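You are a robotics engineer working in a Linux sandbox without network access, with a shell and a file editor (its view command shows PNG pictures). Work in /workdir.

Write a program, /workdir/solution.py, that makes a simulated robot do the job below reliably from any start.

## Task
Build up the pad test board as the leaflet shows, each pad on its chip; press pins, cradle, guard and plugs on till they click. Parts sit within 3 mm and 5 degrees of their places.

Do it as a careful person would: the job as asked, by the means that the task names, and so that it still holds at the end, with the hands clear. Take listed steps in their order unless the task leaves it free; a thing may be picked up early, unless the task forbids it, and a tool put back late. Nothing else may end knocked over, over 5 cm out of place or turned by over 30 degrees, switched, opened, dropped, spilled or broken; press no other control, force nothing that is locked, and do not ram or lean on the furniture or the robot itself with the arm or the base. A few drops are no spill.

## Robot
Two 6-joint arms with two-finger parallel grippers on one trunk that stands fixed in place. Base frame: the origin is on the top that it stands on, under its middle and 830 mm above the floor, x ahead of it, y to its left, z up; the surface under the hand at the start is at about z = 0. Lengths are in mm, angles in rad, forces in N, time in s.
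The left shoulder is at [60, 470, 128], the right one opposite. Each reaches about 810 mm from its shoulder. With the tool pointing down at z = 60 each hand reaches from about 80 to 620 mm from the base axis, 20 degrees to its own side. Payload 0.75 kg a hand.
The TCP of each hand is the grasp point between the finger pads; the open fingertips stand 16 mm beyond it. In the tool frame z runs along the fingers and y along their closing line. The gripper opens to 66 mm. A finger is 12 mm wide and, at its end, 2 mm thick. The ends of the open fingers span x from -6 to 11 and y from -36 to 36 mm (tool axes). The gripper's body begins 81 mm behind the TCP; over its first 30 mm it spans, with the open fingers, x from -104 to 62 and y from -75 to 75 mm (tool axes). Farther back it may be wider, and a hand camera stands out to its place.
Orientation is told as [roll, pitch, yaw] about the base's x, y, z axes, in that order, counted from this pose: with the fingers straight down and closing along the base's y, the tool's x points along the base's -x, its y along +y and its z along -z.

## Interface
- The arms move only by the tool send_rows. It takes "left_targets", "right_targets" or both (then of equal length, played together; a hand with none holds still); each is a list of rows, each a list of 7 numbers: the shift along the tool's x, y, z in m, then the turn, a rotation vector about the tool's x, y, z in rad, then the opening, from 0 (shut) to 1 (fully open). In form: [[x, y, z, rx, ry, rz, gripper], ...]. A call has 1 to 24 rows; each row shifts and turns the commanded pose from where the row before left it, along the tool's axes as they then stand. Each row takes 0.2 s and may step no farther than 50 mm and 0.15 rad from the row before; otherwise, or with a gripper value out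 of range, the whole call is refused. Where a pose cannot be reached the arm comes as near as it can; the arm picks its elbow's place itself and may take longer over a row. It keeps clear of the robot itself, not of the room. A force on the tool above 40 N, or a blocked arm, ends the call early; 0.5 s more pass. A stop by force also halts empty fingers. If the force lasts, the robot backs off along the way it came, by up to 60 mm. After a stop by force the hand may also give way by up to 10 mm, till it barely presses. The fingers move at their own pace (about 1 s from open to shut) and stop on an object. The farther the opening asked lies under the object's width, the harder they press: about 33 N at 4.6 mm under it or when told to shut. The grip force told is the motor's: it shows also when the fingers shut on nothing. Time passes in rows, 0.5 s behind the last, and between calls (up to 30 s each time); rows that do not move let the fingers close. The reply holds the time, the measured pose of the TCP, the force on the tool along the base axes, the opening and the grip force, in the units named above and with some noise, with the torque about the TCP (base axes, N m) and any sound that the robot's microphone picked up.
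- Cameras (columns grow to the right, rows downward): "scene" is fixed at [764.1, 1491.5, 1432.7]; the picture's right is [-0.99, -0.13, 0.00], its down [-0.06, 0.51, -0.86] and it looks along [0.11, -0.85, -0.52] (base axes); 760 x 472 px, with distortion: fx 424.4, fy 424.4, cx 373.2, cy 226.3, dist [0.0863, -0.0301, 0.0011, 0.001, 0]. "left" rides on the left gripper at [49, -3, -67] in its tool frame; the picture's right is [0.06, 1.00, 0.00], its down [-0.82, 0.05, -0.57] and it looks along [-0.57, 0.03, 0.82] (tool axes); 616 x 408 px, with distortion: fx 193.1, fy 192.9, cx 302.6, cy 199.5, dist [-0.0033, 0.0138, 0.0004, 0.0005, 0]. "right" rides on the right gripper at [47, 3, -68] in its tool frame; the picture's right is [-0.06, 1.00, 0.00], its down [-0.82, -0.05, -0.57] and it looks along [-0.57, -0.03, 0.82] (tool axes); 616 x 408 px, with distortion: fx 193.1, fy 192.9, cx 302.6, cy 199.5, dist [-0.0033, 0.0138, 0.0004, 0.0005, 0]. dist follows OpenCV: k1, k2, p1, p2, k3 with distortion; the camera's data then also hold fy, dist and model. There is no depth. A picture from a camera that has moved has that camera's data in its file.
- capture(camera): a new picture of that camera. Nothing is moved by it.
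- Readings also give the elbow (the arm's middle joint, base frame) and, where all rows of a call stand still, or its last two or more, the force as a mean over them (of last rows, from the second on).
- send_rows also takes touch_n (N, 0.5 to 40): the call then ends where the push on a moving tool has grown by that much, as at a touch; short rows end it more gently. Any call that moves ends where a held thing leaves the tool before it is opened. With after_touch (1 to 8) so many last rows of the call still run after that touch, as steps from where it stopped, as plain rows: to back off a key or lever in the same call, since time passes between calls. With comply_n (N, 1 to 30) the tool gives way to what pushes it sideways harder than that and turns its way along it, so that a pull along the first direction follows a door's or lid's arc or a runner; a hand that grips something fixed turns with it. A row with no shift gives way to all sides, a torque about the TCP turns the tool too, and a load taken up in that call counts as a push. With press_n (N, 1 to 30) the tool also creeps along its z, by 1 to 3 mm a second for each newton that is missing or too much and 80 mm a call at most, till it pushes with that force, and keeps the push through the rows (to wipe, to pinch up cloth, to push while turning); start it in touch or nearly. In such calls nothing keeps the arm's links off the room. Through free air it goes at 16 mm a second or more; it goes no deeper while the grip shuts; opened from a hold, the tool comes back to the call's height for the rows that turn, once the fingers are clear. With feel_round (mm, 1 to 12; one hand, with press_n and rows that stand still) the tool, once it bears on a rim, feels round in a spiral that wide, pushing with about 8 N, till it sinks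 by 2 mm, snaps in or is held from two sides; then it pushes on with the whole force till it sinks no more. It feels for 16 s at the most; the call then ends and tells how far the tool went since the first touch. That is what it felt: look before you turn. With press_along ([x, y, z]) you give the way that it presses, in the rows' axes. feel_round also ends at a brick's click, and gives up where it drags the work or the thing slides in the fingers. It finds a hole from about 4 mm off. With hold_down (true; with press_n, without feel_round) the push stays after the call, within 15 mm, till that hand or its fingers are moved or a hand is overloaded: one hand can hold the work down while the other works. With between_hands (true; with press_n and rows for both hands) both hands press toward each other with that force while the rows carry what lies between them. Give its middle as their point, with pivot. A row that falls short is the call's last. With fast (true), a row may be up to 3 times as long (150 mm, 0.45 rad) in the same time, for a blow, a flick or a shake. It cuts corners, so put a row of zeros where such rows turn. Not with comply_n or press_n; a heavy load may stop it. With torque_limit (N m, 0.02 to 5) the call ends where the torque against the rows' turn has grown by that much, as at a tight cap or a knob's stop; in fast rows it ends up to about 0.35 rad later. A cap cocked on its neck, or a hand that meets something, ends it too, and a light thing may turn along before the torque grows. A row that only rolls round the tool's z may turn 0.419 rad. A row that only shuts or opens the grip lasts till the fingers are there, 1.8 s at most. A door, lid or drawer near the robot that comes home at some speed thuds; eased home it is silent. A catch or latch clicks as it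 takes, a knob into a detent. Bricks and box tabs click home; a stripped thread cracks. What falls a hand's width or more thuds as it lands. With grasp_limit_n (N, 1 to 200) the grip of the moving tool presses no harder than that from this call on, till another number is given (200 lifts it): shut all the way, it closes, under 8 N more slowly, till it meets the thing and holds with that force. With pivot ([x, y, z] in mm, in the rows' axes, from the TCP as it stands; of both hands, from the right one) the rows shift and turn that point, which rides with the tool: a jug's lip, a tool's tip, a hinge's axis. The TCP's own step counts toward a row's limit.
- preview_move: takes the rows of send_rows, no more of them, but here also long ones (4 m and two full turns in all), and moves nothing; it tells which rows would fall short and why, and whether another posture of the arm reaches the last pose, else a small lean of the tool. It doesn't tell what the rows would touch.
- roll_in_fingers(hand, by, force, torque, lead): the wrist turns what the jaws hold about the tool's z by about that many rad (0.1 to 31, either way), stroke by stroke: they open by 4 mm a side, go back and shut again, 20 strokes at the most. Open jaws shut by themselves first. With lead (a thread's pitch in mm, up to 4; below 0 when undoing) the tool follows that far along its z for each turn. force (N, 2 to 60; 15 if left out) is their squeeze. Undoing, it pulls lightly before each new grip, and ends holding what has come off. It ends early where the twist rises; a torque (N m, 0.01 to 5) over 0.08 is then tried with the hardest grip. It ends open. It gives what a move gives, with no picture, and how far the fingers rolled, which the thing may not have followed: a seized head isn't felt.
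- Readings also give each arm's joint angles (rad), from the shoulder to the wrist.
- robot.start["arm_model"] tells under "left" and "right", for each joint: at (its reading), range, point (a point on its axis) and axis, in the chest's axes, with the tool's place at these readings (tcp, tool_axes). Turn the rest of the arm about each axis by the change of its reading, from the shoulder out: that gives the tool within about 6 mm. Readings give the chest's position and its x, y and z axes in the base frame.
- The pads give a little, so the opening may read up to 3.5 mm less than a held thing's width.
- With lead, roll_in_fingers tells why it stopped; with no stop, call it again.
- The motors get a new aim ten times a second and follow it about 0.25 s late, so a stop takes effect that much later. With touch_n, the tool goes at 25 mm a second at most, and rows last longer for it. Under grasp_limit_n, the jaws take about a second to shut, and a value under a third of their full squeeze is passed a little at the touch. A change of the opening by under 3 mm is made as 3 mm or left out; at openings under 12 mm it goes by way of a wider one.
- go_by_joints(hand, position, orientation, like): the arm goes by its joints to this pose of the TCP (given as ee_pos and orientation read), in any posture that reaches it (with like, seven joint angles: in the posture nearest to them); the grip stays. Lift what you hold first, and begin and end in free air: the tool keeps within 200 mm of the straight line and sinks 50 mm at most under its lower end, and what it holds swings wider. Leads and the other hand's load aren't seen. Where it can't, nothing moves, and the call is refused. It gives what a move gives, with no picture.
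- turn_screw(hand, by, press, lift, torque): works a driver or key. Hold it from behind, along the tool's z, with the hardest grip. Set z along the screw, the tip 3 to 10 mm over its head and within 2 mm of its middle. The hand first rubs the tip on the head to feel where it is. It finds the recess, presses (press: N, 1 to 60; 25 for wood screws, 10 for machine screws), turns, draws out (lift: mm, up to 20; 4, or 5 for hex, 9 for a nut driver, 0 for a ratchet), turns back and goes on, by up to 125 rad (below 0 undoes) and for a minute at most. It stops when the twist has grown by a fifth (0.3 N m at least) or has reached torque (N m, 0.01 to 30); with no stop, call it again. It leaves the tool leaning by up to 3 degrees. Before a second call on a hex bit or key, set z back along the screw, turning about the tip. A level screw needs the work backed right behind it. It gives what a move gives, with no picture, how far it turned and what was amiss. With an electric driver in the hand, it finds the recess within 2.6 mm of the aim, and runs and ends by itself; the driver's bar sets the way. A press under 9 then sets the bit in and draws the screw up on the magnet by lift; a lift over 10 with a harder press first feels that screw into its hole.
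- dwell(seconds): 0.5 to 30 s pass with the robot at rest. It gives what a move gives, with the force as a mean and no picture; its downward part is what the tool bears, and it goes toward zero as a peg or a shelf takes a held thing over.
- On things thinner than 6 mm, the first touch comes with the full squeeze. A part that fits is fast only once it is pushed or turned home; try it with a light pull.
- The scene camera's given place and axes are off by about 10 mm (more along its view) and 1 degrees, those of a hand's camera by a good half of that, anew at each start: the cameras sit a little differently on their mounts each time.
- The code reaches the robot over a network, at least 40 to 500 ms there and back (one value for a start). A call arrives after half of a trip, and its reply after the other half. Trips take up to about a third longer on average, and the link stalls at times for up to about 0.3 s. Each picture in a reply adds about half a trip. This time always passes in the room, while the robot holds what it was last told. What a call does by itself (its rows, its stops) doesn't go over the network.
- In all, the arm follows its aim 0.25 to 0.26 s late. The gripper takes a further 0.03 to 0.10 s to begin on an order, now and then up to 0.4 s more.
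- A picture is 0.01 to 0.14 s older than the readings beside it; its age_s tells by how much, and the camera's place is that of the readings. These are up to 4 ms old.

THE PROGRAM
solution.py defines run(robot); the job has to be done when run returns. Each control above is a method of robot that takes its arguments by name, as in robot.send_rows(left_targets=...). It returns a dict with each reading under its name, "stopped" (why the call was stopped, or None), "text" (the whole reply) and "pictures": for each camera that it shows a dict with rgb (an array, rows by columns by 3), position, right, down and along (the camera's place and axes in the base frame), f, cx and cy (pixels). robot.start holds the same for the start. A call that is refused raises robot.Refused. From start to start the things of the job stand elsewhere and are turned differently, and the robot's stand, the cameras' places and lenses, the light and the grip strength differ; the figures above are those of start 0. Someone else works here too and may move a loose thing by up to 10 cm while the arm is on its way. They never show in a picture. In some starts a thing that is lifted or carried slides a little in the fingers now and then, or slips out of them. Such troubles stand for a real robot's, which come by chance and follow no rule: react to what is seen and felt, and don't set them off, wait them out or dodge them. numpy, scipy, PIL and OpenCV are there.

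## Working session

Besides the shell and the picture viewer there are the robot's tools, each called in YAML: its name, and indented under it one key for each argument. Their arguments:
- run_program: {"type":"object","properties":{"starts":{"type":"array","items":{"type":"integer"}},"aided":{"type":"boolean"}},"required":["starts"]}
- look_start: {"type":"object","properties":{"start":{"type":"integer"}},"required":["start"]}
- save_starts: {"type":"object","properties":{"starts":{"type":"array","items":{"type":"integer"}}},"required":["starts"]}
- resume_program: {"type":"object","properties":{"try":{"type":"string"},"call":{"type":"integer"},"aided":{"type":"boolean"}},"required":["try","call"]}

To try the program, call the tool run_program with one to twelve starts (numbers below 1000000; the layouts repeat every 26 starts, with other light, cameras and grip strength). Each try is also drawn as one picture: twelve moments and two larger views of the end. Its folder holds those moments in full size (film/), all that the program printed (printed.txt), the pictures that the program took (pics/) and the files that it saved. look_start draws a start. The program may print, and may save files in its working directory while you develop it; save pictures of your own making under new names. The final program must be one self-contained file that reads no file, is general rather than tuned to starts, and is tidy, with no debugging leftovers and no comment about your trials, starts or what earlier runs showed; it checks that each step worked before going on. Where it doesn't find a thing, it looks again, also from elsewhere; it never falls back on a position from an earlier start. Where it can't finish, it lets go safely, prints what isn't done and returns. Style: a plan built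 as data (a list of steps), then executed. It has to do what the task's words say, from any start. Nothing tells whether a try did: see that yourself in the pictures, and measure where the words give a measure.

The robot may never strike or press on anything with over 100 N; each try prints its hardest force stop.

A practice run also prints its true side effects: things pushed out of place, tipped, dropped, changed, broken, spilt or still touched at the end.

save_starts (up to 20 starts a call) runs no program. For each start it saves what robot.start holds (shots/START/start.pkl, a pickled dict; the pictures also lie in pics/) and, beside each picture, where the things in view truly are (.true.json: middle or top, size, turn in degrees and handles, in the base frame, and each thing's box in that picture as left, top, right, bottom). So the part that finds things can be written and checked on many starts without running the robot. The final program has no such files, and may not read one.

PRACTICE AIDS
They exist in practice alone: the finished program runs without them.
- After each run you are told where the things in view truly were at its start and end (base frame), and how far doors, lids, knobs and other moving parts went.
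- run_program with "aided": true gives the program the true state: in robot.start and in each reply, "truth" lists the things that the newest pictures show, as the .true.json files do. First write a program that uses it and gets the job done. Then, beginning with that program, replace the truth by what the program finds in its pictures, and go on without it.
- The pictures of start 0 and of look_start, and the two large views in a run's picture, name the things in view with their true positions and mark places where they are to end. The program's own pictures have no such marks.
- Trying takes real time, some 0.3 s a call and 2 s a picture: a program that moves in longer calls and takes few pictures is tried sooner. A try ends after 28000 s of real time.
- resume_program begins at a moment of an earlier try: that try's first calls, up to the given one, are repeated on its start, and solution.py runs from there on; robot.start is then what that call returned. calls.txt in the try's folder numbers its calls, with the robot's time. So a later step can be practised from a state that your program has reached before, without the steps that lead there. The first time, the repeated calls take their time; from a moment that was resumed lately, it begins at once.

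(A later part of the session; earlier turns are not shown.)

```bash
cd /workdir; cat src/i_plan.py src/j_scene.py src/k_grasp.py
```

```text
# ---------------------------------------------------------------- plan views

class PlanView:
    """Many pictures laid over each other, as if seen from straight above."""

    def __init__(self, shots, low, high, step, bench):
        self.shots, self.low, self.step, self.layers = shots, np.array(low, float), step, {}
        self.screens = [thing for thing in bench.things if thing.kind in (LEAFLET, SIGN)]
        x, y = (np.arange(self.low[k] + 3.5 * step, high[k] + 4 * step, 8 * step) for k in (0, 1))
        self.ground = np.stack([*np.meshgrid(x, y), np.zeros((len(y), len(x)))], -1)
        self.ground[..., 2] = ndimage.uniform_filter(bench.level(self.ground), 2)

    def layer(self, height):
        """The colours and the edges (doubled direction times clearness) of what lies that high over the ground."""
        if height not in self.layers:
            total = np.zeros((*np.multiply(self.ground.shape[:2], 8), 6), np.float32)
            for shot in self.shots:
                self._add(total, shot, self.ground + height * UP)
            total[..., :5] /= total[..., 5:] + 1e-4
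            self.layers[height] = total[..., :3], total[..., 3:5]
        return self.layers[height]

    def _add(self, total, shot, knots):
        pixels, sight = shot.project(knots), shot.camera[:3, 3] - knots
        distance = norm(sight, axis=-1)
        seen = shot.shows(pixels) & (sight[..., 2] > 0.45 * distance)
        for thing in self.screens:
            back = inverse(thing.pose)
            seen[seen] &= ~thing.kind.shape.hides(apply(back, shot.camera[:3, 3]), apply(back, knots[seen]), -12)
        if not seen.any():
            return
        rows, columns = (slice(k.min(), k.max() + 1) for k in np.nonzero(seen))
        weight = (seen * (sight[..., 2] / distance) ** 4 * (300 / distance) ** 2)[rows, columns]
        grid = cv2.resize(pixels[rows, columns].astype(np.float32), None, fx=8, fy=8)
        weight = np.maximum(2 * cv2.resize(np.float32(weight > 0), None, fx=8, fy=8) - 1, 0) * cv2.resize(
            np.float32(weight), None, fx=8, fy=8)
        weight *= cv2.remap(np.uint8(shot.free), grid, None, cv2.INTER_NEAREST)
        colour = cv2.remap(shot.smooth, grid, None, cv2.INTER_LINEAR, borderMode=cv2.BORDER_REPLICATE)
        dx, dy = (cv2.Sobel(colour, -1, k, 1 - k, scale=1 / 8) for k in (1, 0))
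        mean = np.full((1, 3), 1 / 3)
        xx, yy, xy = (cv2.transform(product, mean) for product in (dx * dx, dy * dy, dx * dy))
        clear = weight / (xx + yy + np.square(0.04 * (cv2.transform(colour, mean) + 25)))
        total[8 * rows.start:8 * rows.stop, 8 * columns.start:8 * columns.stop] += np.dstack(
            [colour * weight[..., None], (xx - yy) * clear, 2 * xy * clear, weight])

    def footprint(self, solids, where, image, low):
        """Paint the boxes of a thing at this pose into a plan image whose corner lies at low."""
        for box in solids:
            corners = apply(where, lattice(*((a, b, 2) for a, b in box.T)))[:, :2]
            cells = cv2.convexHull(np.rint((corners - low) / self.step * 16).astype(np.int32))
            cv2.fillConvexPoly(image, cells, 1, shift=4)
        return image

    def search(self, kind, rest, taken):
        """Scores and poses at which a thing that lies as rest tells would explain the edges and colours."""
        points, tangents = kind.shape.outline(apply(inverse(rest), 5000 * UP))
        points, tangents = apply(rest, points), tangents @ rest[:3, :3].T
        points, tangents = (each[np.abs(tangents[:, 2]) < 0.6] for each in (points, tangents))
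        upright_rod = kind.round and abs(rest[2, 2]) > 0.9
        heights = np.array([28] if upright_rod else kind.levels)
        levels = heights[np.abs(points[:, 2:] - heights).argmin(1)]
        radius = int((norm(points[:, :2], axis=1).max() + 14) / self.step)
        sweep = 0 if upright_rod else 2 * np.pi / (1 if kind.round else len(kind.turns))
        colour = self.layer(heights[0])[0]
        covered, blank = np.zeros(colour.shape[:2], np.float32), np.zeros((2 * radius + 1,) * 2, np.float32)
        for thing in taken:
            tall = thing.kind.solids[:, 1, 2] > thing.kind.ground + 6.5 + kind.rise
            self.footprint(thing.kind.solids[tall], thing.pose, covered, self.low)
        if kind.paint:
            black = kind.paint == "black"
            match = cv2.dilate(colour_match(kind.paint, colour), self.disc(3.5 * black))
            near, far = self.disc(8 if black else 3), self.disc(12 if black else 8)
        down, across = np.indices(blank.shape) - radius
        found = []
        for yaw in np.linspace(0, sweep, int(sweep * radius / 3) + 1, endpoint=False):
            cells = np.rint(apply(turn("z", yaw), points)[:, 1::-1] / self.step).astype(int) + radius
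            doubled = 2 * (np.arctan2(tangents[:, 1], tangents[:, 0]) + yaw) + np.pi
            score = 0
            for level in heights:
                for channel, wave in enumerate((np.cos, np.sin)):
                    kernel = blank.copy()
                    np.add.at(kernel, tuple(cells[levels == level].T), wave(doubled[levels == level]) / len(points))
                    score = score + correlate(self.layer(level)[1][..., channel], kernel)
            if kind.paint:
                inside = self.footprint(kind.solids, turn("z", yaw) @ rest, blank.copy(), -radius * self.step)
                around = cv2.dilate(inside, far) - cv2.dilate(inside, near)
                left = down * np.cos(yaw) > across * np.sin(yaw)
                own, *sides = (correlate(match, area / area.sum()) for area in (inside, around * left, around * ~left))
                score *= np.sqrt(np.clip(own - np.maximum(*sides) + 0.15, 0, 1))
            peaks = np.argwhere((score == cv2.dilate(score, np.ones((5, 5)))) & (score > 0.05) & (covered == 0))
            for row, column in peaks[np.argsort(-score[tuple(peaks.T)])[:12]]:
                x, y = self.low + self.step * np.array([column, row])
                found.append((score[row, column], flat(x, y, self.ground[row // 8, column // 8, 2], yaw) @ rest))
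        return found

    def clutter(self, kind, where):
        """The share of sharp edges on the ground that a thing at this pose would cover; glare has none."""
        edges = norm(self.layer(0)[1], axis=2)
        sharp = cv2.morphologyEx(edges, cv2.MORPH_TOPHAT, np.ones((5, 5))) > 0.35
        under = self.footprint(kind.solids, where, 0 * edges, self.low) > 0
        return np.mean(sharp[under]) if under.any() else 1.0

    def disc(self, radius):
        return cv2.getStructuringElement(cv2.MORPH_ELLIPSE, (int(2 * radius / self.step) | 1,) * 2)

    def suggest(self, kind, taken, count, apart, lever=0):
        """The best scores and poses for a kind that differ by more than apart mm, at lever mm from the middle."""
        found = [each for rest in kind.rests for each in self.search(kind, rest, taken)]
        return distinct(found, kind.middle + lever * np.vstack([np.eye(3), -np.eye(3)]), apart, count)


def distinct(found, points, apart, count):
    """The best of the scored poses that carry the points to different places."""
    kept, places = [], np.zeros((0, len(points), 3))
    for score, where in sorted(found, key=lambda pair: -pair[0]):
        place = apply(where, points)
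        if len(kept) < count and (norm(places - place, axis=2).max(1) > apart).all():
            kept, places = kept + [(score, where)], np.vstack([places, [place]])
    return kept


def correlate(image, kernel):
    return cv2.filter2D(image, -1, kernel, borderType=cv2.BORDER_CONSTANT)


def colour_match(paint, colour):
    """How well colours (rows, columns, rgb) suit a paint; a step of 1 is a clear difference."""
    hue, saturation, value = np.moveaxis(cv2.cvtColor(np.float32(colour), cv2.COLOR_RGB2HSV), -1, 0)
    if paint == "black":
        return 2 * np.log(120 / (value + 8))
    if paint == "white":
        return 3 * np.log(value + 8) - 6 * np.maximum(saturation - 0.15, 0)
    first, last, least = paint
    astray = np.abs(wrap((hue - (first + last) / 2) * DEG)) / DEG - (last - first) / 2
    washed_out = (least < 0.15) * 0.4 * ramp(np.min(colour, -1), 235, 250)
    return np.float32(np.maximum(ramp(astray, 8, 0) * ramp(saturation, least / 2, least), washed_out))


# ---------------------------------------------------------------- finding things

class Setback(Exception):
    """Something went wrong; its text tells what."""


WORKSPACE = np.array([(-80, -620), (900, 620)])


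def paper_share(shots, where):
    """How much of the leaflet's sheet, if it stood there, is brighter than most of each picture."""
    spots = lattice((-190, 190, 7), (0.1, 0.9, 5))
    spots = apply(where, np.c_[spots[:, 0], 153 * spots[:, 1] - 96, 262 * spots[:, 1] + 2])
    bright = []
    for shot in shots:
        pixels = shot.project(spots)
        values = shot.sample(shot.smooth, pixels).mean(1)[shot.shows(pixels)]
        bright.extend(values > np.median(shot.smooth[::8, ::8].mean(2)[shot.free[::8, ::8]]))
    return np.mean(bright or 0)


def paint_seen(shots, kind, where):
    """How well the pictures show a part's paint at each group of its spots, and not at its foils."""
    def level(points):
        values = [colour_match(kind.paint, shot.sample(shot.smooth, pixels)[None])[0][shot.shows(pixels)]
                  for shot in shots for pixels in [shot.project(apply(where, points))]]
        return np.concatenate(values).mean() if any(map(len, values)) else np.nan

    if not kind.paint:
        return 1.0
    return np.nan_to_num(np.min([level(group) for group in kind.spots]) - sum(map(level, kind.foils)))


class Scene(Bench):
    """The bench, and what the pictures tell about the things on it."""

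    def __init__(self, arms):
        super().__init__(arms)
        self.rng = np.random.default_rng(0)
        self.things = [Thing(POST, np.eye(4))] + [Thing(FOOT, shift(*arm.told.stand[:2, 3])) for arm in arms]
        self.board, self.assembly, self.mounted = None, copy.copy(BOARD), []
        self.leaflet_home, self.last_seen, self.overview = None, None, []

    def loose(self, kind):
        return [thing for thing in self.of(kind) if thing not in self.mounted]

    def taken(self, point, but=()):
        """Whether a known part fills this point."""
        return any(gaps(thing.kind.solids, thing.pose, point[None, None], np.zeros(1))[0] < 1
                   for thing in self.things if thing.kind.holds and thing not in but)

    def rack_places(self, kind):
        """The poses in which rods of a kind stand in their rack."""
        trays = self.of(SINK_TRAY if kind is PIN else FAN_TRAY) if kind.round else []
        return [tray.pose @ shift(*hole) for tray in trays for hole in tray.kind.holes]

    def place_board(self, where):
        self.board.pose = where
        for thing in self.mounted:
            thing.pose = where @ thing.seat

    def add_mounted(self, thing, seat):
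        thing.seat, kind, whole = seat, thing.kind, self.assembly
        self.mounted.append(thing)
        self.place_board(self.board.pose)
        whole.shape = whole.shape.joined(kind.shape, seat[:3, 3], not kind.round)
        whole.sketch = whole.sketch.joined(kind.sketch, seat[:3, 3], not kind.round)

    def screen(self, shots, *but):
        """Tell the pictures which things stand in the view."""
        for shot in shots:
            shot.blockers = [(thing.kind.shape, thing.pose) for thing in self.things if thing not in but]
        return shots

    def find_board(self, shots):
        """Find the board in pictures whose cameras are only roughly known; True if both arms saw it."""
        board = Thing(BOARD, None)
        sightings = [sight(shot, board, guesses, 14, self.rng) for shot in shots if (guesses := green_patches(shot))]
        sightings = [each for each in sightings if each]
        if not sightings:
            return False
        poses = np.array([shot.camera @ seen for shot, _, seen, _ in sightings])
        agree = (norm(poses[:, None, :2, 3] - poses[:, :2, 3], axis=2) < 130) & (poses[:, :2, 0] @ poses[:, :2, 0].T > 0.8)
        board.pose = poses[agree.sum(1).argmax()]
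        sightings = [each for each, good in zip(sightings, agree[agree.sum(1).argmax()]) if good]
        self.things = [thing for thing in self.things if thing is not self.board] + [board]
        self.board = board
        adjust(self.arms, sightings)
        return len({shot.arm for shot, _, _, _ in sightings}) == len(self.arms)

    def calibrate(self, shots, doubts):
        """Refine the arms' models on the board and the trays, which lie within doubt mm of where they seem."""
        for doubt in doubts:
            for shot in shots:
                shot.refresh()
            sightings = [sight(self.screen([shot], thing)[0], thing, [thing.pose], doubt, self.rng)
                         for thing in self.of(BOARD, SINK_TRAY, FAN_TRAY) for shot in shots
                         if self.share_seen(shot, thing) > 0.4]
            if any(sightings):
                adjust(self.arms, [each for each in sightings if each])
                self.place_board(self.board.pose)
        for shot in shots:
            shot.refresh()

    def share_seen(self, shot, thing):
        """How much of a thing's outline the picture shows from near enough."""
        line = shot.camera[:3, 3] - thing.centre
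        if norm(line) > 650 or line[2] < 0.45 * norm(line):
            return 0
        whole = thing.kind.sketch.outline(apply(inverse(thing.pose), shot.camera[:3, 3]))[0]
        return len(self.screen([shot], thing)[0].outline(thing.kind.sketch, thing.pose)[0]) / len(whole)

    def find_furniture(self, shots):
        """Find the leaflet, the signs and the trays."""
        self.things = self.of(POST, FOOT, BOARD)
        wide = PlanView(shots, (-250, -780), (920, 780), 5, self)
        self.things += [Thing(SIGN, where) for score, where in wide.suggest(SIGN, (), 1, 0) if score > 0.25]
        self.pick_out(shots, wide, LEAFLET, 14)
        close = PlanView(shots, *WORKSPACE, 3.5, self)
        for kind in (SINK_TRAY, FAN_TRAY):
            self.pick_out(shots, close, kind, 4)

    def pick_out(self, shots, plan, kind, count):
        """Add the likeliest of the places for a large thing that stands on the top."""
        sigma, candidates = spread((15, 12, 0.01), (0.01, 0.01, 3)), []
        self.screen(shots)
        for score, where in plan.suggest(kind, (), count, 30):
            if all(norm(where[:2, 3] - thing.pose[:2, 3]) > 130 for thing in self.things):
                for slide in (0, -25, 25):
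                    fit = fit_shape(shots, kind.sketch, where @ shift(slide), sigma, (10, 7, 5, 3))
                    paper = paper_share(shots, fit.pose) - 0.7 if kind is LEAFLET else 0
                    candidates.append((fit.score * min(1, fit.count / 100) + score + paper / 2, fit.pose))
        score, where = max(candidates, key=lambda pair: pair[0], default=(0, None))
        if score > 0.55:
            self.things.append(Thing(kind, where))

    def leanings(self, kind, guess, eye):
        """Poses of a lying rod that look like the guess from eye, with either end on or off a tray."""
        if not kind.round or abs(guess[2, 2]) > 0.9:
            return [guess]
        ends = apply(guess, [(0, 0, 0), (0, 0, kind.size[2] - 7)])
        poses = []
        for rise in ((0, 0), (10, -3)):
            tip, head = ends + (eye - ends) * (rise / (eye - ends)[:, 2])[:, None]
            axis = unit(head - tip)
            across = unit(np.cross(axis, -UP))
            poses.append(pose(np.c_[np.cross(across, axis), across, axis], head - axis * (kind.size[2] - 7)))
        return poses

    def merit(self, shots, kind, fit):
        """How sure it is, from 0 to 1, that a loose part lies where the fit puts it."""
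        points = apply(fit.pose, kind.skin)
        afloat = abs((points[:, 2] - self.level(points)).min()) - 4 * kind.rise
        afloat *= not any(gaps(thing.kind.solids, thing.pose, points[None], 0 * points[:, 0])[0] < 3 for thing in self.mounted)
        framed = max(shot.shows(shot.project(points)).mean() for shot in shots)
        return (fit.score * min(1, fit.count / 30) * ramp(afloat, 30, 5) * ramp(framed, 0.4, 0.85)
                * ramp(paint_seen(shots, kind, fit.pose), -0.2, 0.33))

    def recognise(self, shots, kind, around, reach, but=()):
        """The merits and poses, best first, of the parts of a kind that close pictures show around a place."""
        others = [thing for thing in self.things if thing not in but]
        reach += max(kind.size) / 2 + 8
        plan = PlanView(self.screen(shots, *but), around[:2] - reach, around[:2] + reach, 1 + max(kind.size) / 120, self)
        eye = np.mean([shot.camera[:3, 3] for shot in shots], 0)
        sigma = spread(4, (14, 14, 0.01) if kind.round else 5)
        guesses = [guess for _, guess in plan.suggest(kind, others, 10 if kind.round else 3, 9, 15)]
        guesses += [where for where in self.rack_places(kind) if norm(where[:2, 3] - around[:2]) < reach]
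        guesses += [thing.pose for thing in but]
        fits = [best_fit(shots, kind, self.leanings(kind, guess, eye), sigma, self.rng, 1 if kind.round else 2, 12)
                for guess in guesses]
        return distinct([(self.merit(shots, kind, fit), fit.pose) for fit in fits], [kind.head], 0.8 * kind.width, 4)


# ---------------------------------------------------------------- choosing grasps

Move = namedtuple("Move", "cost arm hold opening pick goal")


def upright(kind, where):
    """The same pose, with a lying rod rolled so that its y axis is level."""
    axis = where[:3, 2]
    if not kind.round or abs(axis[2]) > 0.95:
        return where
    across = unit(np.cross(UP, axis))
    return pose(np.c_[np.cross(across, axis), across, axis], where[:3, 3])


def reach_costs(bench, arm, kind, where, holds, openings, but, slack=2, near=None):
    """For each hold of a thing at this pose: the cost of the best way to take it, its joint angles and opening.

    slack is how far the hand may seem to cut into things; near is a posture to stay close to."""
    lying = kind.round and abs(where[2, 2]) < 0.95
    tools = upright(kind, where) @ (kind.turns[::12] if lying else kind.turns) @ np.array(holds)[:, None]
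    q, reach = arm.link.solve(tools)
    cost = (np.square(ramp(np.minimum(q - LOWEST, HIGHEST - q), 0.3, 0)).sum(-1) + ramp(reach, 560, REACH)
            + 0.1 * np.square(q[..., 3]) + 0.02 * np.square(q[..., 5]) + (1 + tools[..., 2, 2]))
    cost += 0 if near is None else 2 * ramp(np.abs(q - near).max(-1), 0.2, 0.6)
    cost[~(within_reach(q, reach) & (tools[..., 2, 2] < -0.45 + 0.05 * (slack - 2)))] = np.inf
    cost = cost[..., None] + 0.6 * np.arange(len(openings))
    index = np.nonzero(np.isfinite(cost[..., 0]))
    for rank, opening in enumerate(openings if len(index[0]) else []):
        room = np.minimum(*(bench.room(arm, each, opening, but) for each in (
            q[index], at_height(arm.link, q[index], tools[index][:, 2, 3] + 20))))
        room[:, 0] += 2.5
        cost[(*index, rank)] += np.where(room.min(1) < -slack, np.inf, 2 * np.square(np.maximum(1 - room / 3, 0)).sum(1))
    rows = np.arange(len(cost))
    turns, ranks = np.unravel_index(cost.reshape(len(cost), -1).argmin(1), cost.shape[1:])
    return cost[rows, turns, ranks], q[rows, turns], np.array(openings)[ranks]


def pick_costs(bench, arm, thing, where, near=None):
    kind = thing.kind
    openings = [min(kind.width + extra, OPEN) for extra in (12, 6)]
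    cost, q, opening = reach_costs(bench, arm, kind, where, [hold.pose for hold in kind.holds], openings, [thing], near=near)
    return cost + [hold.cost for hold in kind.holds], q, opening


def place_costs(bench, arm, thing, where, wanted):
    kind, costs = thing.kind, np.full(len(wanted), np.inf)
    if np.any(wanted):
        holds = [hold.pose for hold, want in zip(kind.holds, wanted) if want]
        costs[wanted] = reach_costs(bench, arm, kind, where, holds, [kind.width + 6], [thing])[0]
    return costs


def cheapest(arm, thing, picks, places, goal):
    total = picks[0] + places
    k = total.argmin()
    return Move(total[k], arm, thing.kind.holds[k], picks[2][k], picks[1][k], goal)


def free_spots(scene, thing, count):
    """Poses in which a thing could lie well clear of all others."""
    kind = thing.kind
    points = np.c_[scene.rng.uniform((60, -420), (760, 420), (1500, 2)), np.zeros(1500)]
    around = points[:, None] + lattice((-1, 1, 3), (-1, 1, 3), (0, 0, 1)) * (max(kind.size) / 2 + 12)
    levels = scene.level(around)
    good = (np.ptp(levels, axis=1) == 0) & (norm(points[:, :2] - scene.board.pose[:2, 3], axis=1) < 330)
    good &= scene.on_top(around).all(1)
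    for other in scene.things:
        if other is not thing:
            good &= gaps(other.kind.solids, other.pose, around, np.zeros(9)) > 22
    return [flat(*point[:2], level, scene.rng.uniform(-np.pi, np.pi)) @ kind.rests[0]
            for point, level in list(zip(points[good], levels[good, 0]))[:count]]


def choose_move(scene, thing, seat, planned=None):
    """The best way to bring a thing to its seat, or else to a spot from where that is easy."""
    arms, detour = [planned.arm] if planned else scene.arms, 3.0
    final = np.array([hold.final for hold in thing.kind.holds])
    picks = {arm: pick_costs(scene, arm, thing, thing.pose, planned and planned.pick) for arm in arms}
    seats = {arm: place_costs(scene, arm, thing, seat, final) for arm in scene.arms}
    best = min((cheapest(arm, thing, picks[arm], seats[arm], seat) for arm in arms), key=lambda move: move.cost)
    arms = [arm for arm in arms if picks[arm][0].min() + 2 * detour < best.cost]
    spots = [planned.goal] if planned and planned.goal is not seat else []
    for spot in spots + free_spots(scene, thing, 10 if spots else 60) if arms else []:
        onward = min((pick_costs(scene, arm, thing, spot)[0] + seats[arm]).min() for arm in scene.arms)
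        for arm in arms if onward + detour < best.cost else []:
            move = cheapest(arm, thing, picks[arm], place_costs(scene, arm, thing, spot, np.isfinite(picks[arm][0])), spot)
            if move.cost + onward / 2 + detour < best.cost:
                best = move._replace(cost=move.cost + onward / 2 + detour)
    return best
```

```bash
cd /workdir; cat src/l_moves.py src/m_survey.py src/n_stock.py
```

```text
# ---------------------------------------------------------------- moving and looking

# Where a hand overlooks the bench: azimuth toward the middle, distance from the shoulder, height, lean and roll.
LOOKOUTS = [(-5, 300, 320, 5, 20), (40, 270, 330, 0, -30), (90, 250, 330, 0, -20), (72, 440, 310, 5, 30),
            (58, 500, 310, 20, -10), (40, 440, 310, 5, -40), (35, 570, 310, 35, 0), (18, 480, 310, 15, 40),
            (10, 570, 310, 35, -10), (-5, 450, 310, 10, -30)]
OUTER_LOOKOUTS = [(-5, 450, 310, 10, -30), (-40, 430, 320, 10, 0), (-65, 330, 340, 0, 30), (-95, 330, 340, 0, 0)]


def lookout(arm, azimuth, distance, height, lean, roll):
    side = arm.link.side
    above = shift(*arm.told.stand[:2, 3]) @ turn("z", side * azimuth * DEG) @ shift(distance, 0, height)
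    return arm.link.solve(above @ turn("y", -lean * DEG) @ turn("z", side * roll * DEG) @ pose(DOWNWARD))[0]


def sweep(arm, q):
    """Swing to a posture at its height, above everything on the bench."""
    way = np.linspace(arm.q, q, int(np.abs(q - arm.q).max() / 0.1) + 3)[1:]
    if not arm.follow(at_height(arm.link, way, arm.link.forward(q)[2, 3])):
        raise Setback(f"the {arm.name} arm met something")


def go(scene, arm, q, but=()):
    """Take an arm, with what it holds, to a posture along a free way."""
    way = scene.route(arm, q, but)
    if way is None:
        raise Setback(f"the {arm.name} arm has no free way")
    if not arm.follow(way):
        raise Setback(f"the {arm.name} arm was stopped: {arm.reply['stopped']}")


def park(scene, arm):
    home = lookout(arm, *LOOKOUTS[0])
    if np.abs(arm.q - home).max() > 0.15:
        go(scene, arm, home)


def make_way(scene, arm):
    park(scene, scene.other(arm))


def look_at(scene, arm, point, distance, but=(), anyhow=False):
    """A picture of a point, from steeply above and near to where the arm is unless anyhow is set."""
    for extra, lean in ((0, 30), (0, 50), (60, 60), (140, 65)):
        q, steepness = scene.views(arm, point, distance + extra, scene.rng, lean + 20 * anyhow, but)
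        for k in np.argsort(0.1 * np.abs(q - arm.q).max(1) - steepness if not anyhow else 0 * steepness)[:3]:
            if scene.route(arm, q[k]) is not None:
                go(scene, arm, q[k])
                return [arm.look()]
    return []


def look_aside(scene, arm, by=45):
    """A picture from beside the place where the arm is."""
    for step in ((0, by, 0), (0, -by, 0), (by, 0, -10), (-by, 0, -10), (0, by, -30), (0, -by, -30)):
        q, reach = arm.link.solve(arm.tool @ shift(*step))
        if within_reach(q, reach) and np.abs(q - arm.q).max() < 0.6 and scene.room(arm, q, arm.opening).min() > 8:
            arm.follow([q])
            return [arm.look()]
    return []


# ---------------------------------------------------------------- getting the bearings

def overlook(scene):
    """Pictures of the whole bench from both hands, whose cameras are placed on the way."""
    for arm in scene.arms:
        arm.follow(np.linspace(arm.q, at_height(arm.link, arm.q, max(320, arm.tool[2, 3])), 6)[1:], 0)
    for arm in scene.arms:
        sweep(arm, lookout(arm, *LOOKOUTS[0]))
    shots = []
    for arm in scene.arms:
        placed = False
        for place in LOOKOUTS:
            sweep(arm, lookout(arm, *place))
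            shots.append(arm.look())
            if not placed:
                arm.grip(20)
                placed = find_lens(arm, [shots[-1], arm.look()])
                arm.grip(OPEN)
        sweep(arm, lookout(arm, *LOOKOUTS[0]))
        if not placed:
            raise Setback(f"the {arm.name} camera doesn't show the fingers")
    for shot in shots:
        shot.refresh()
    return shots


def get_bearings(scene):
    """Find the board, the trays and the leaflet, and learn how each arm differs from its readings."""
    scene.overview += overlook(scene)
    scene.find_board(scene.overview)
    if not scene.board:
        raise Setback("the board isn't to be seen")
    scene.calibrate(scene.overview, (8,))
    scene.find_furniture(scene.overview)
    for arm in scene.arms:
        for distance in np.linspace(340, 230, 8):
            scene.overview += look_at(scene, arm, scene.board.centre, distance, [scene.board], anyhow=True)
        park(scene, arm)
    scene.find_board(scene.overview)
    scene.calibrate(scene.overview, (8, 3))
    scene.find_furniture(scene.overview)
    for kind in (SINK_TRAY, FAN_TRAY, LEAFLET):
        if not scene.of(kind):
            raise Setback(f"the {kind.name} isn't to be seen")


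# ---------------------------------------------------------------- the leaflet

LEAFLET_HOLD = shift(0, 57, 264) @ turn("x", -30.3 * DEG) @ shift(z=-12) @ pose(DOWNWARD)
LEAFLET_LIFT = 55


def find_leaflet(scene, arm):
    """Look at the leaflet from above and note where it stands; False if it isn't near where it was."""
    leaflet, = scene.of(LEAFLET)
    shots = []
    for x in (-170, 170, 0):
        shots += look_at(scene, arm, apply(leaflet.pose, (x, 20, 200)), 260, [leaflet])
    scene.screen(shots, leaflet)
    fit = best_fit(shots, LEAFLET, [leaflet.pose], spread((25, 25, 0.01), (0.01, 0.01, 6)), scene.rng, 8, 40, 0.5)
    note("leaflet", fit.score, fit.count, to_twist(inverse(leaflet.pose) @ fit.pose) / spread(1, 1))  #D
    found = fit.score > 0.25 and paper_share(shots, fit.pose) > 0.6
    if found:
        leaflet.pose = flat(*fit.pose[:2, 3], 0, heading(fit.pose))
    return found


def leaflet_way(scene, arm, goal):
    """The least gap, and the leaflet's poses, on its best way round the arm's turret to goal."""
    leaflet, = scene.of(LEAFLET)
    axis = shift(*arm.link.stand[:2, 3])
    start, end = (inverse(axis) @ shift(z=LEAFLET_LIFT) @ where for where in (leaflet.pose, goal))
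    swing = np.diff([np.arctan2(where[1, 3], where[0, 3]) for where in (start, end)])[0]
    ways = []
    for inward in (0, 15, 30, 45, -15):
        drawn = shift(*-inward * unit(start[:2, 3])) @ start
        round_ = [turn("z", angle) @ drawn for angle in np.linspace(0, swing, int(abs(swing) / 0.05) + 2)]
        way = axis @ np.vstack([between(start, drawn, 12), round_, between(round_[-1], end, 12)])
        skin = LEAFLET.skin @ np.swapaxes(way[:, :3, :3], 1, 2) + way[:, None, :3, 3]
        gap = min(gaps(thing.kind.solids, thing.pose, skin, np.zeros(skin.shape[1]))[2:-2].min(initial=60)
                  for thing in scene.of(POST, SIGN))
        ways.append((min(gap, norm(skin[..., :2] - axis[:2, 3], axis=2).min() - 70, 25), way))
    return max(ways, key=lambda pair: pair[0])


def carry_leaflet(scene, arm, goal):
    """Take the leaflet by its top edge and stand it at goal."""
    leaflet, = scene.of(LEAFLET)
    make_way(scene, arm)
    for _ in range(5):
        if not find_leaflet(scene, arm):
            scene.things.remove(leaflet)
            shots = [shot for place in OUTER_LOOKOUTS + LOOKOUTS[:6] for shot in [look_from(arm, place)]]
            scene.pick_out(shots, PlanView(shots, (-500, -1000), (700, 1000), 5, scene), LEAFLET, 14)
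            leaflet, = scene.of(LEAFLET) or [leaflet]
            scene.things = [thing for thing in scene.things if thing is not leaflet] + [leaflet]
            continue
        miss = to_twist(inverse(goal) @ leaflet.pose)
        if norm(miss[:3]) < 22 and norm(miss[3:]) < 8 * DEG:
            return park(scene, arm)
        gap, way = leaflet_way(scene, arm, goal)
        hold = min((LEAFLET_HOLD, LEAFLET_HOLD @ turn("z", np.pi)),
                   key=lambda each: abs(arm.link.solve(leaflet.pose @ each)[0][5]))
        note("way", gap, arm.link.solve(leaflet.pose @ hold)[0])  #D
        arm.grip(OPEN)
        go(scene, arm, arm.link.solve(leaflet.pose @ hold @ shift(z=-75))[0])
        if not arm.line(leaflet.pose @ hold, 6):
            arm.line(leaflet.pose @ hold @ shift(z=-75), 15)
            continue
        arm.settle(leaflet.pose @ hold, FINGERTIP, across=2, tries=3)
        arm.grip(0)
        note("gripped", arm.opening, arm.force)  #D
        if arm.opening > 1 and arm.line(way[0] @ hold, 8) and arm.follow(arm.link.solve(way @ hold)[0]):
            arm.settle(way[-1] @ hold, FINGERTIP, across=3, tries=3)
        reached = arm.tool @ inverse(hold)
        leaflet.pose = flat(*reached[:2, 3], 0, heading(reached))
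        if arm.opening > 1:
            arm.line(shift(z=6) @ leaflet.pose @ hold, 6)
            arm.lower(leaflet.pose @ hold, FINGERTIP, 6, -3)
            arm.relax()
        note("set", arm.opening, arm.force, arm.tool[:3, 3] - (goal @ hold)[:3, 3])  #D
        arm.grip(OPEN)
        arm.line(arm.tool @ shift(z=-75), 15)
    raise Setback("the leaflet doesn't stand where it should")


def look_from(arm, place):
    arm.follow(np.linspace(arm.q, at_height(arm.link, arm.q, max(310, arm.tool[2, 3])), 6)[1:], 0)
    sweep(arm, lookout(arm, *place))
    return arm.look()


def set_leaflet_aside(scene):
    """If the leaflet stands between an arm and the parts, stand it on the bare top beside that arm."""
    leaflet, = scene.of(LEAFLET)
    home = leaflet.pose if scene.leaflet_home is None else scene.leaflet_home
    arm = scene.nearest_arm(home[:3, 3])
    axis = shift(*arm.link.stand[:2, 3])
    if norm(home[:2, 3] - axis[:2, 3]) > 400:
        return
    make_way(scene, arm)
    shots = [look_from(arm, place) for place in OUTER_LOOKOUTS]
    plan = PlanView(shots, axis[:2, 3] - 750, axis[:2, 3] + 750, 5, scene)
    scene.things += [Thing(SIGN, where) for score, where in plan.suggest(SIGN, scene.of(SIGN), 1, 0) if score > 0.25]
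    for swing in (125, 135, 115, 145, 105):
        goal = axis @ turn("z", -arm.link.side * swing * DEG) @ inverse(axis) @ home
        note("aside", swing, plan.clutter(LEAFLET, goal), leaflet_way(scene, arm, goal)[0])  #D
        if plan.clutter(LEAFLET, goal) < 0.015 and leaflet_way(scene, arm, goal)[0] > 0:
            scene.leaflet_home = home
            return carry_leaflet(scene, arm, goal)
    park(scene, arm)


def put_leaflet_back(scene):
    if scene.leaflet_home is not None:
        carry_leaflet(scene, scene.nearest_arm(scene.leaflet_home[:3, 3]), scene.leaflet_home)
        scene.leaflet_home = None


# ---------------------------------------------------------------- taking stock

# The loose parts, those that are plainest to see first.
STOCK = {SINK: 1, CRADLE: 1, GUARD: 1, FAN: 2, BLUE_PAD: 1, YELLOW_PAD: 1, PINK_PAD: 1,
         RED_PLUG: 1, ORANGE_PLUG: 1, PIN: 4, WHITE_PLUG: 1}
SURE, LIKELY = 0.62, 0.42


def comb(scene, points, distance):
    """Pictures of many places, each taken by the nearer arm."""
    shots = []
    for arm in scene.arms:
        own = [point for point in points if scene.nearest_arm(point) is arm]
        if own:
            make_way(scene, arm)
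        while own:
            point = own.pop(norm(np.array(own) - arm.tool[:3, 3], axis=1).argmin())
            shots += look_at(scene, arm, point, distance)
    return shots


def best_shots(shots, point, count=3):
    """The pictures that show a place from nearest and most steeply."""
    def worth(shot):
        line = shot.camera[:3, 3] - point
        framed = shot.shows(shot.project(point + lattice((-25, 25, 3), (-25, 25, 3), (0, 0, 1)))).mean()
        return framed ** 2 * line[2] / norm(line) ** 2.5

    return sorted(shots, key=worth)[-count:]


def look_closely(scene, kind, point):
    arm = scene.nearest_arm(point)
    make_way(scene, arm)
    shots = look_at(scene, arm, point, 130 + max(kind.size) / 3)
    return shots and shots + look_aside(scene, arm)


def note_parts(scene, shots, centres, reach, kinds):
    """Add the missing parts that the pictures show around some places, with a closer look where in doubt."""
    plans = [PlanView(shots, centre[:2] - reach, centre[:2] + reach, 2, scene) for centre in centres]
    for kind in kinds:
        missing = STOCK[kind] - len(scene.of(kind))
        if missing <= 0:
            continue
        hints = [each for plan in plans for each in plan.suggest(kind, scene.things, 12, 20)]
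        hints = distinct(hints, [kind.middle], 20, 2 * missing + (8 if kind.round else 2))
        hints += [(0, where) for where in scene.rack_places(kind)]
        found = []
        for _, where in hints:
            point = apply(where, kind.middle)
            found += scene.recognise(best_shots(shots, point), kind, point, 6)
        note(kind.name, np.array([merit for merit, _ in distinct(found, [kind.head], 0.8 * kind.width, missing + 4)]))  #D
        for merit, where in distinct(found, [kind.head], 0.8 * kind.width, missing + 4):
            point = apply(where, kind.middle)
            if len(scene.of(kind)) == STOCK[kind] or merit < 0.1 or scene.taken(apply(where, kind.head)):
                continue
            if merit < SURE and (close := look_closely(scene, kind, point)):
                merit, where = max(scene.recognise(close, kind, point, 10), key=lambda pair: pair[0], default=(0, None))
                note(" closer", merit)  #D
            if merit > LIKELY and not scene.taken(apply(where, kind.head)):
                scene.things.append(Thing(kind, where))
                check_truth(scene.things[-1])  #D


def take_stock(scene, kinds=tuple(STOCK), reach=270):
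    """Go over the trays, the board and the top around them, and note where the parts lie."""
    grounds = scene.of(SINK_TRAY, FAN_TRAY, BOARD)
    points = [apply(tray.pose, point) for tray in grounds
              for point in lattice((60 - reach, reach - 60, 4), (80 - reach, reach - 80, 4), (10, 10, 1))
              if tray is not scene.board]
    shots = comb(scene, points + [scene.board.centre], 200)
    scene.calibrate(scene.overview + shots, (3,))
    note_parts(scene, shots, [ground.centre for ground in grounds], reach, kinds)


def find(scene, kind):
    """The loose parts of a kind; where none is known, they are looked for, first where the last one was lost."""
    if not scene.loose(kind) and scene.last_seen is not None:
        points = scene.last_seen * (1, 1, 0) + lattice((-65, 65, 2), (-65, 65, 2), (15, 15, 1))
        note_parts(scene, comb(scene, [*points, points.mean(0)], 190), [scene.last_seen], 150, [kind])
    scene.last_seen = None
    if not scene.loose(kind):
        take_stock(scene, [kind], scene.rng.uniform(260, 330))
    if not scene.loose(kind):
        raise Setback(f"no {kind.name} is to be seen")
    return scene.loose(kind)
```

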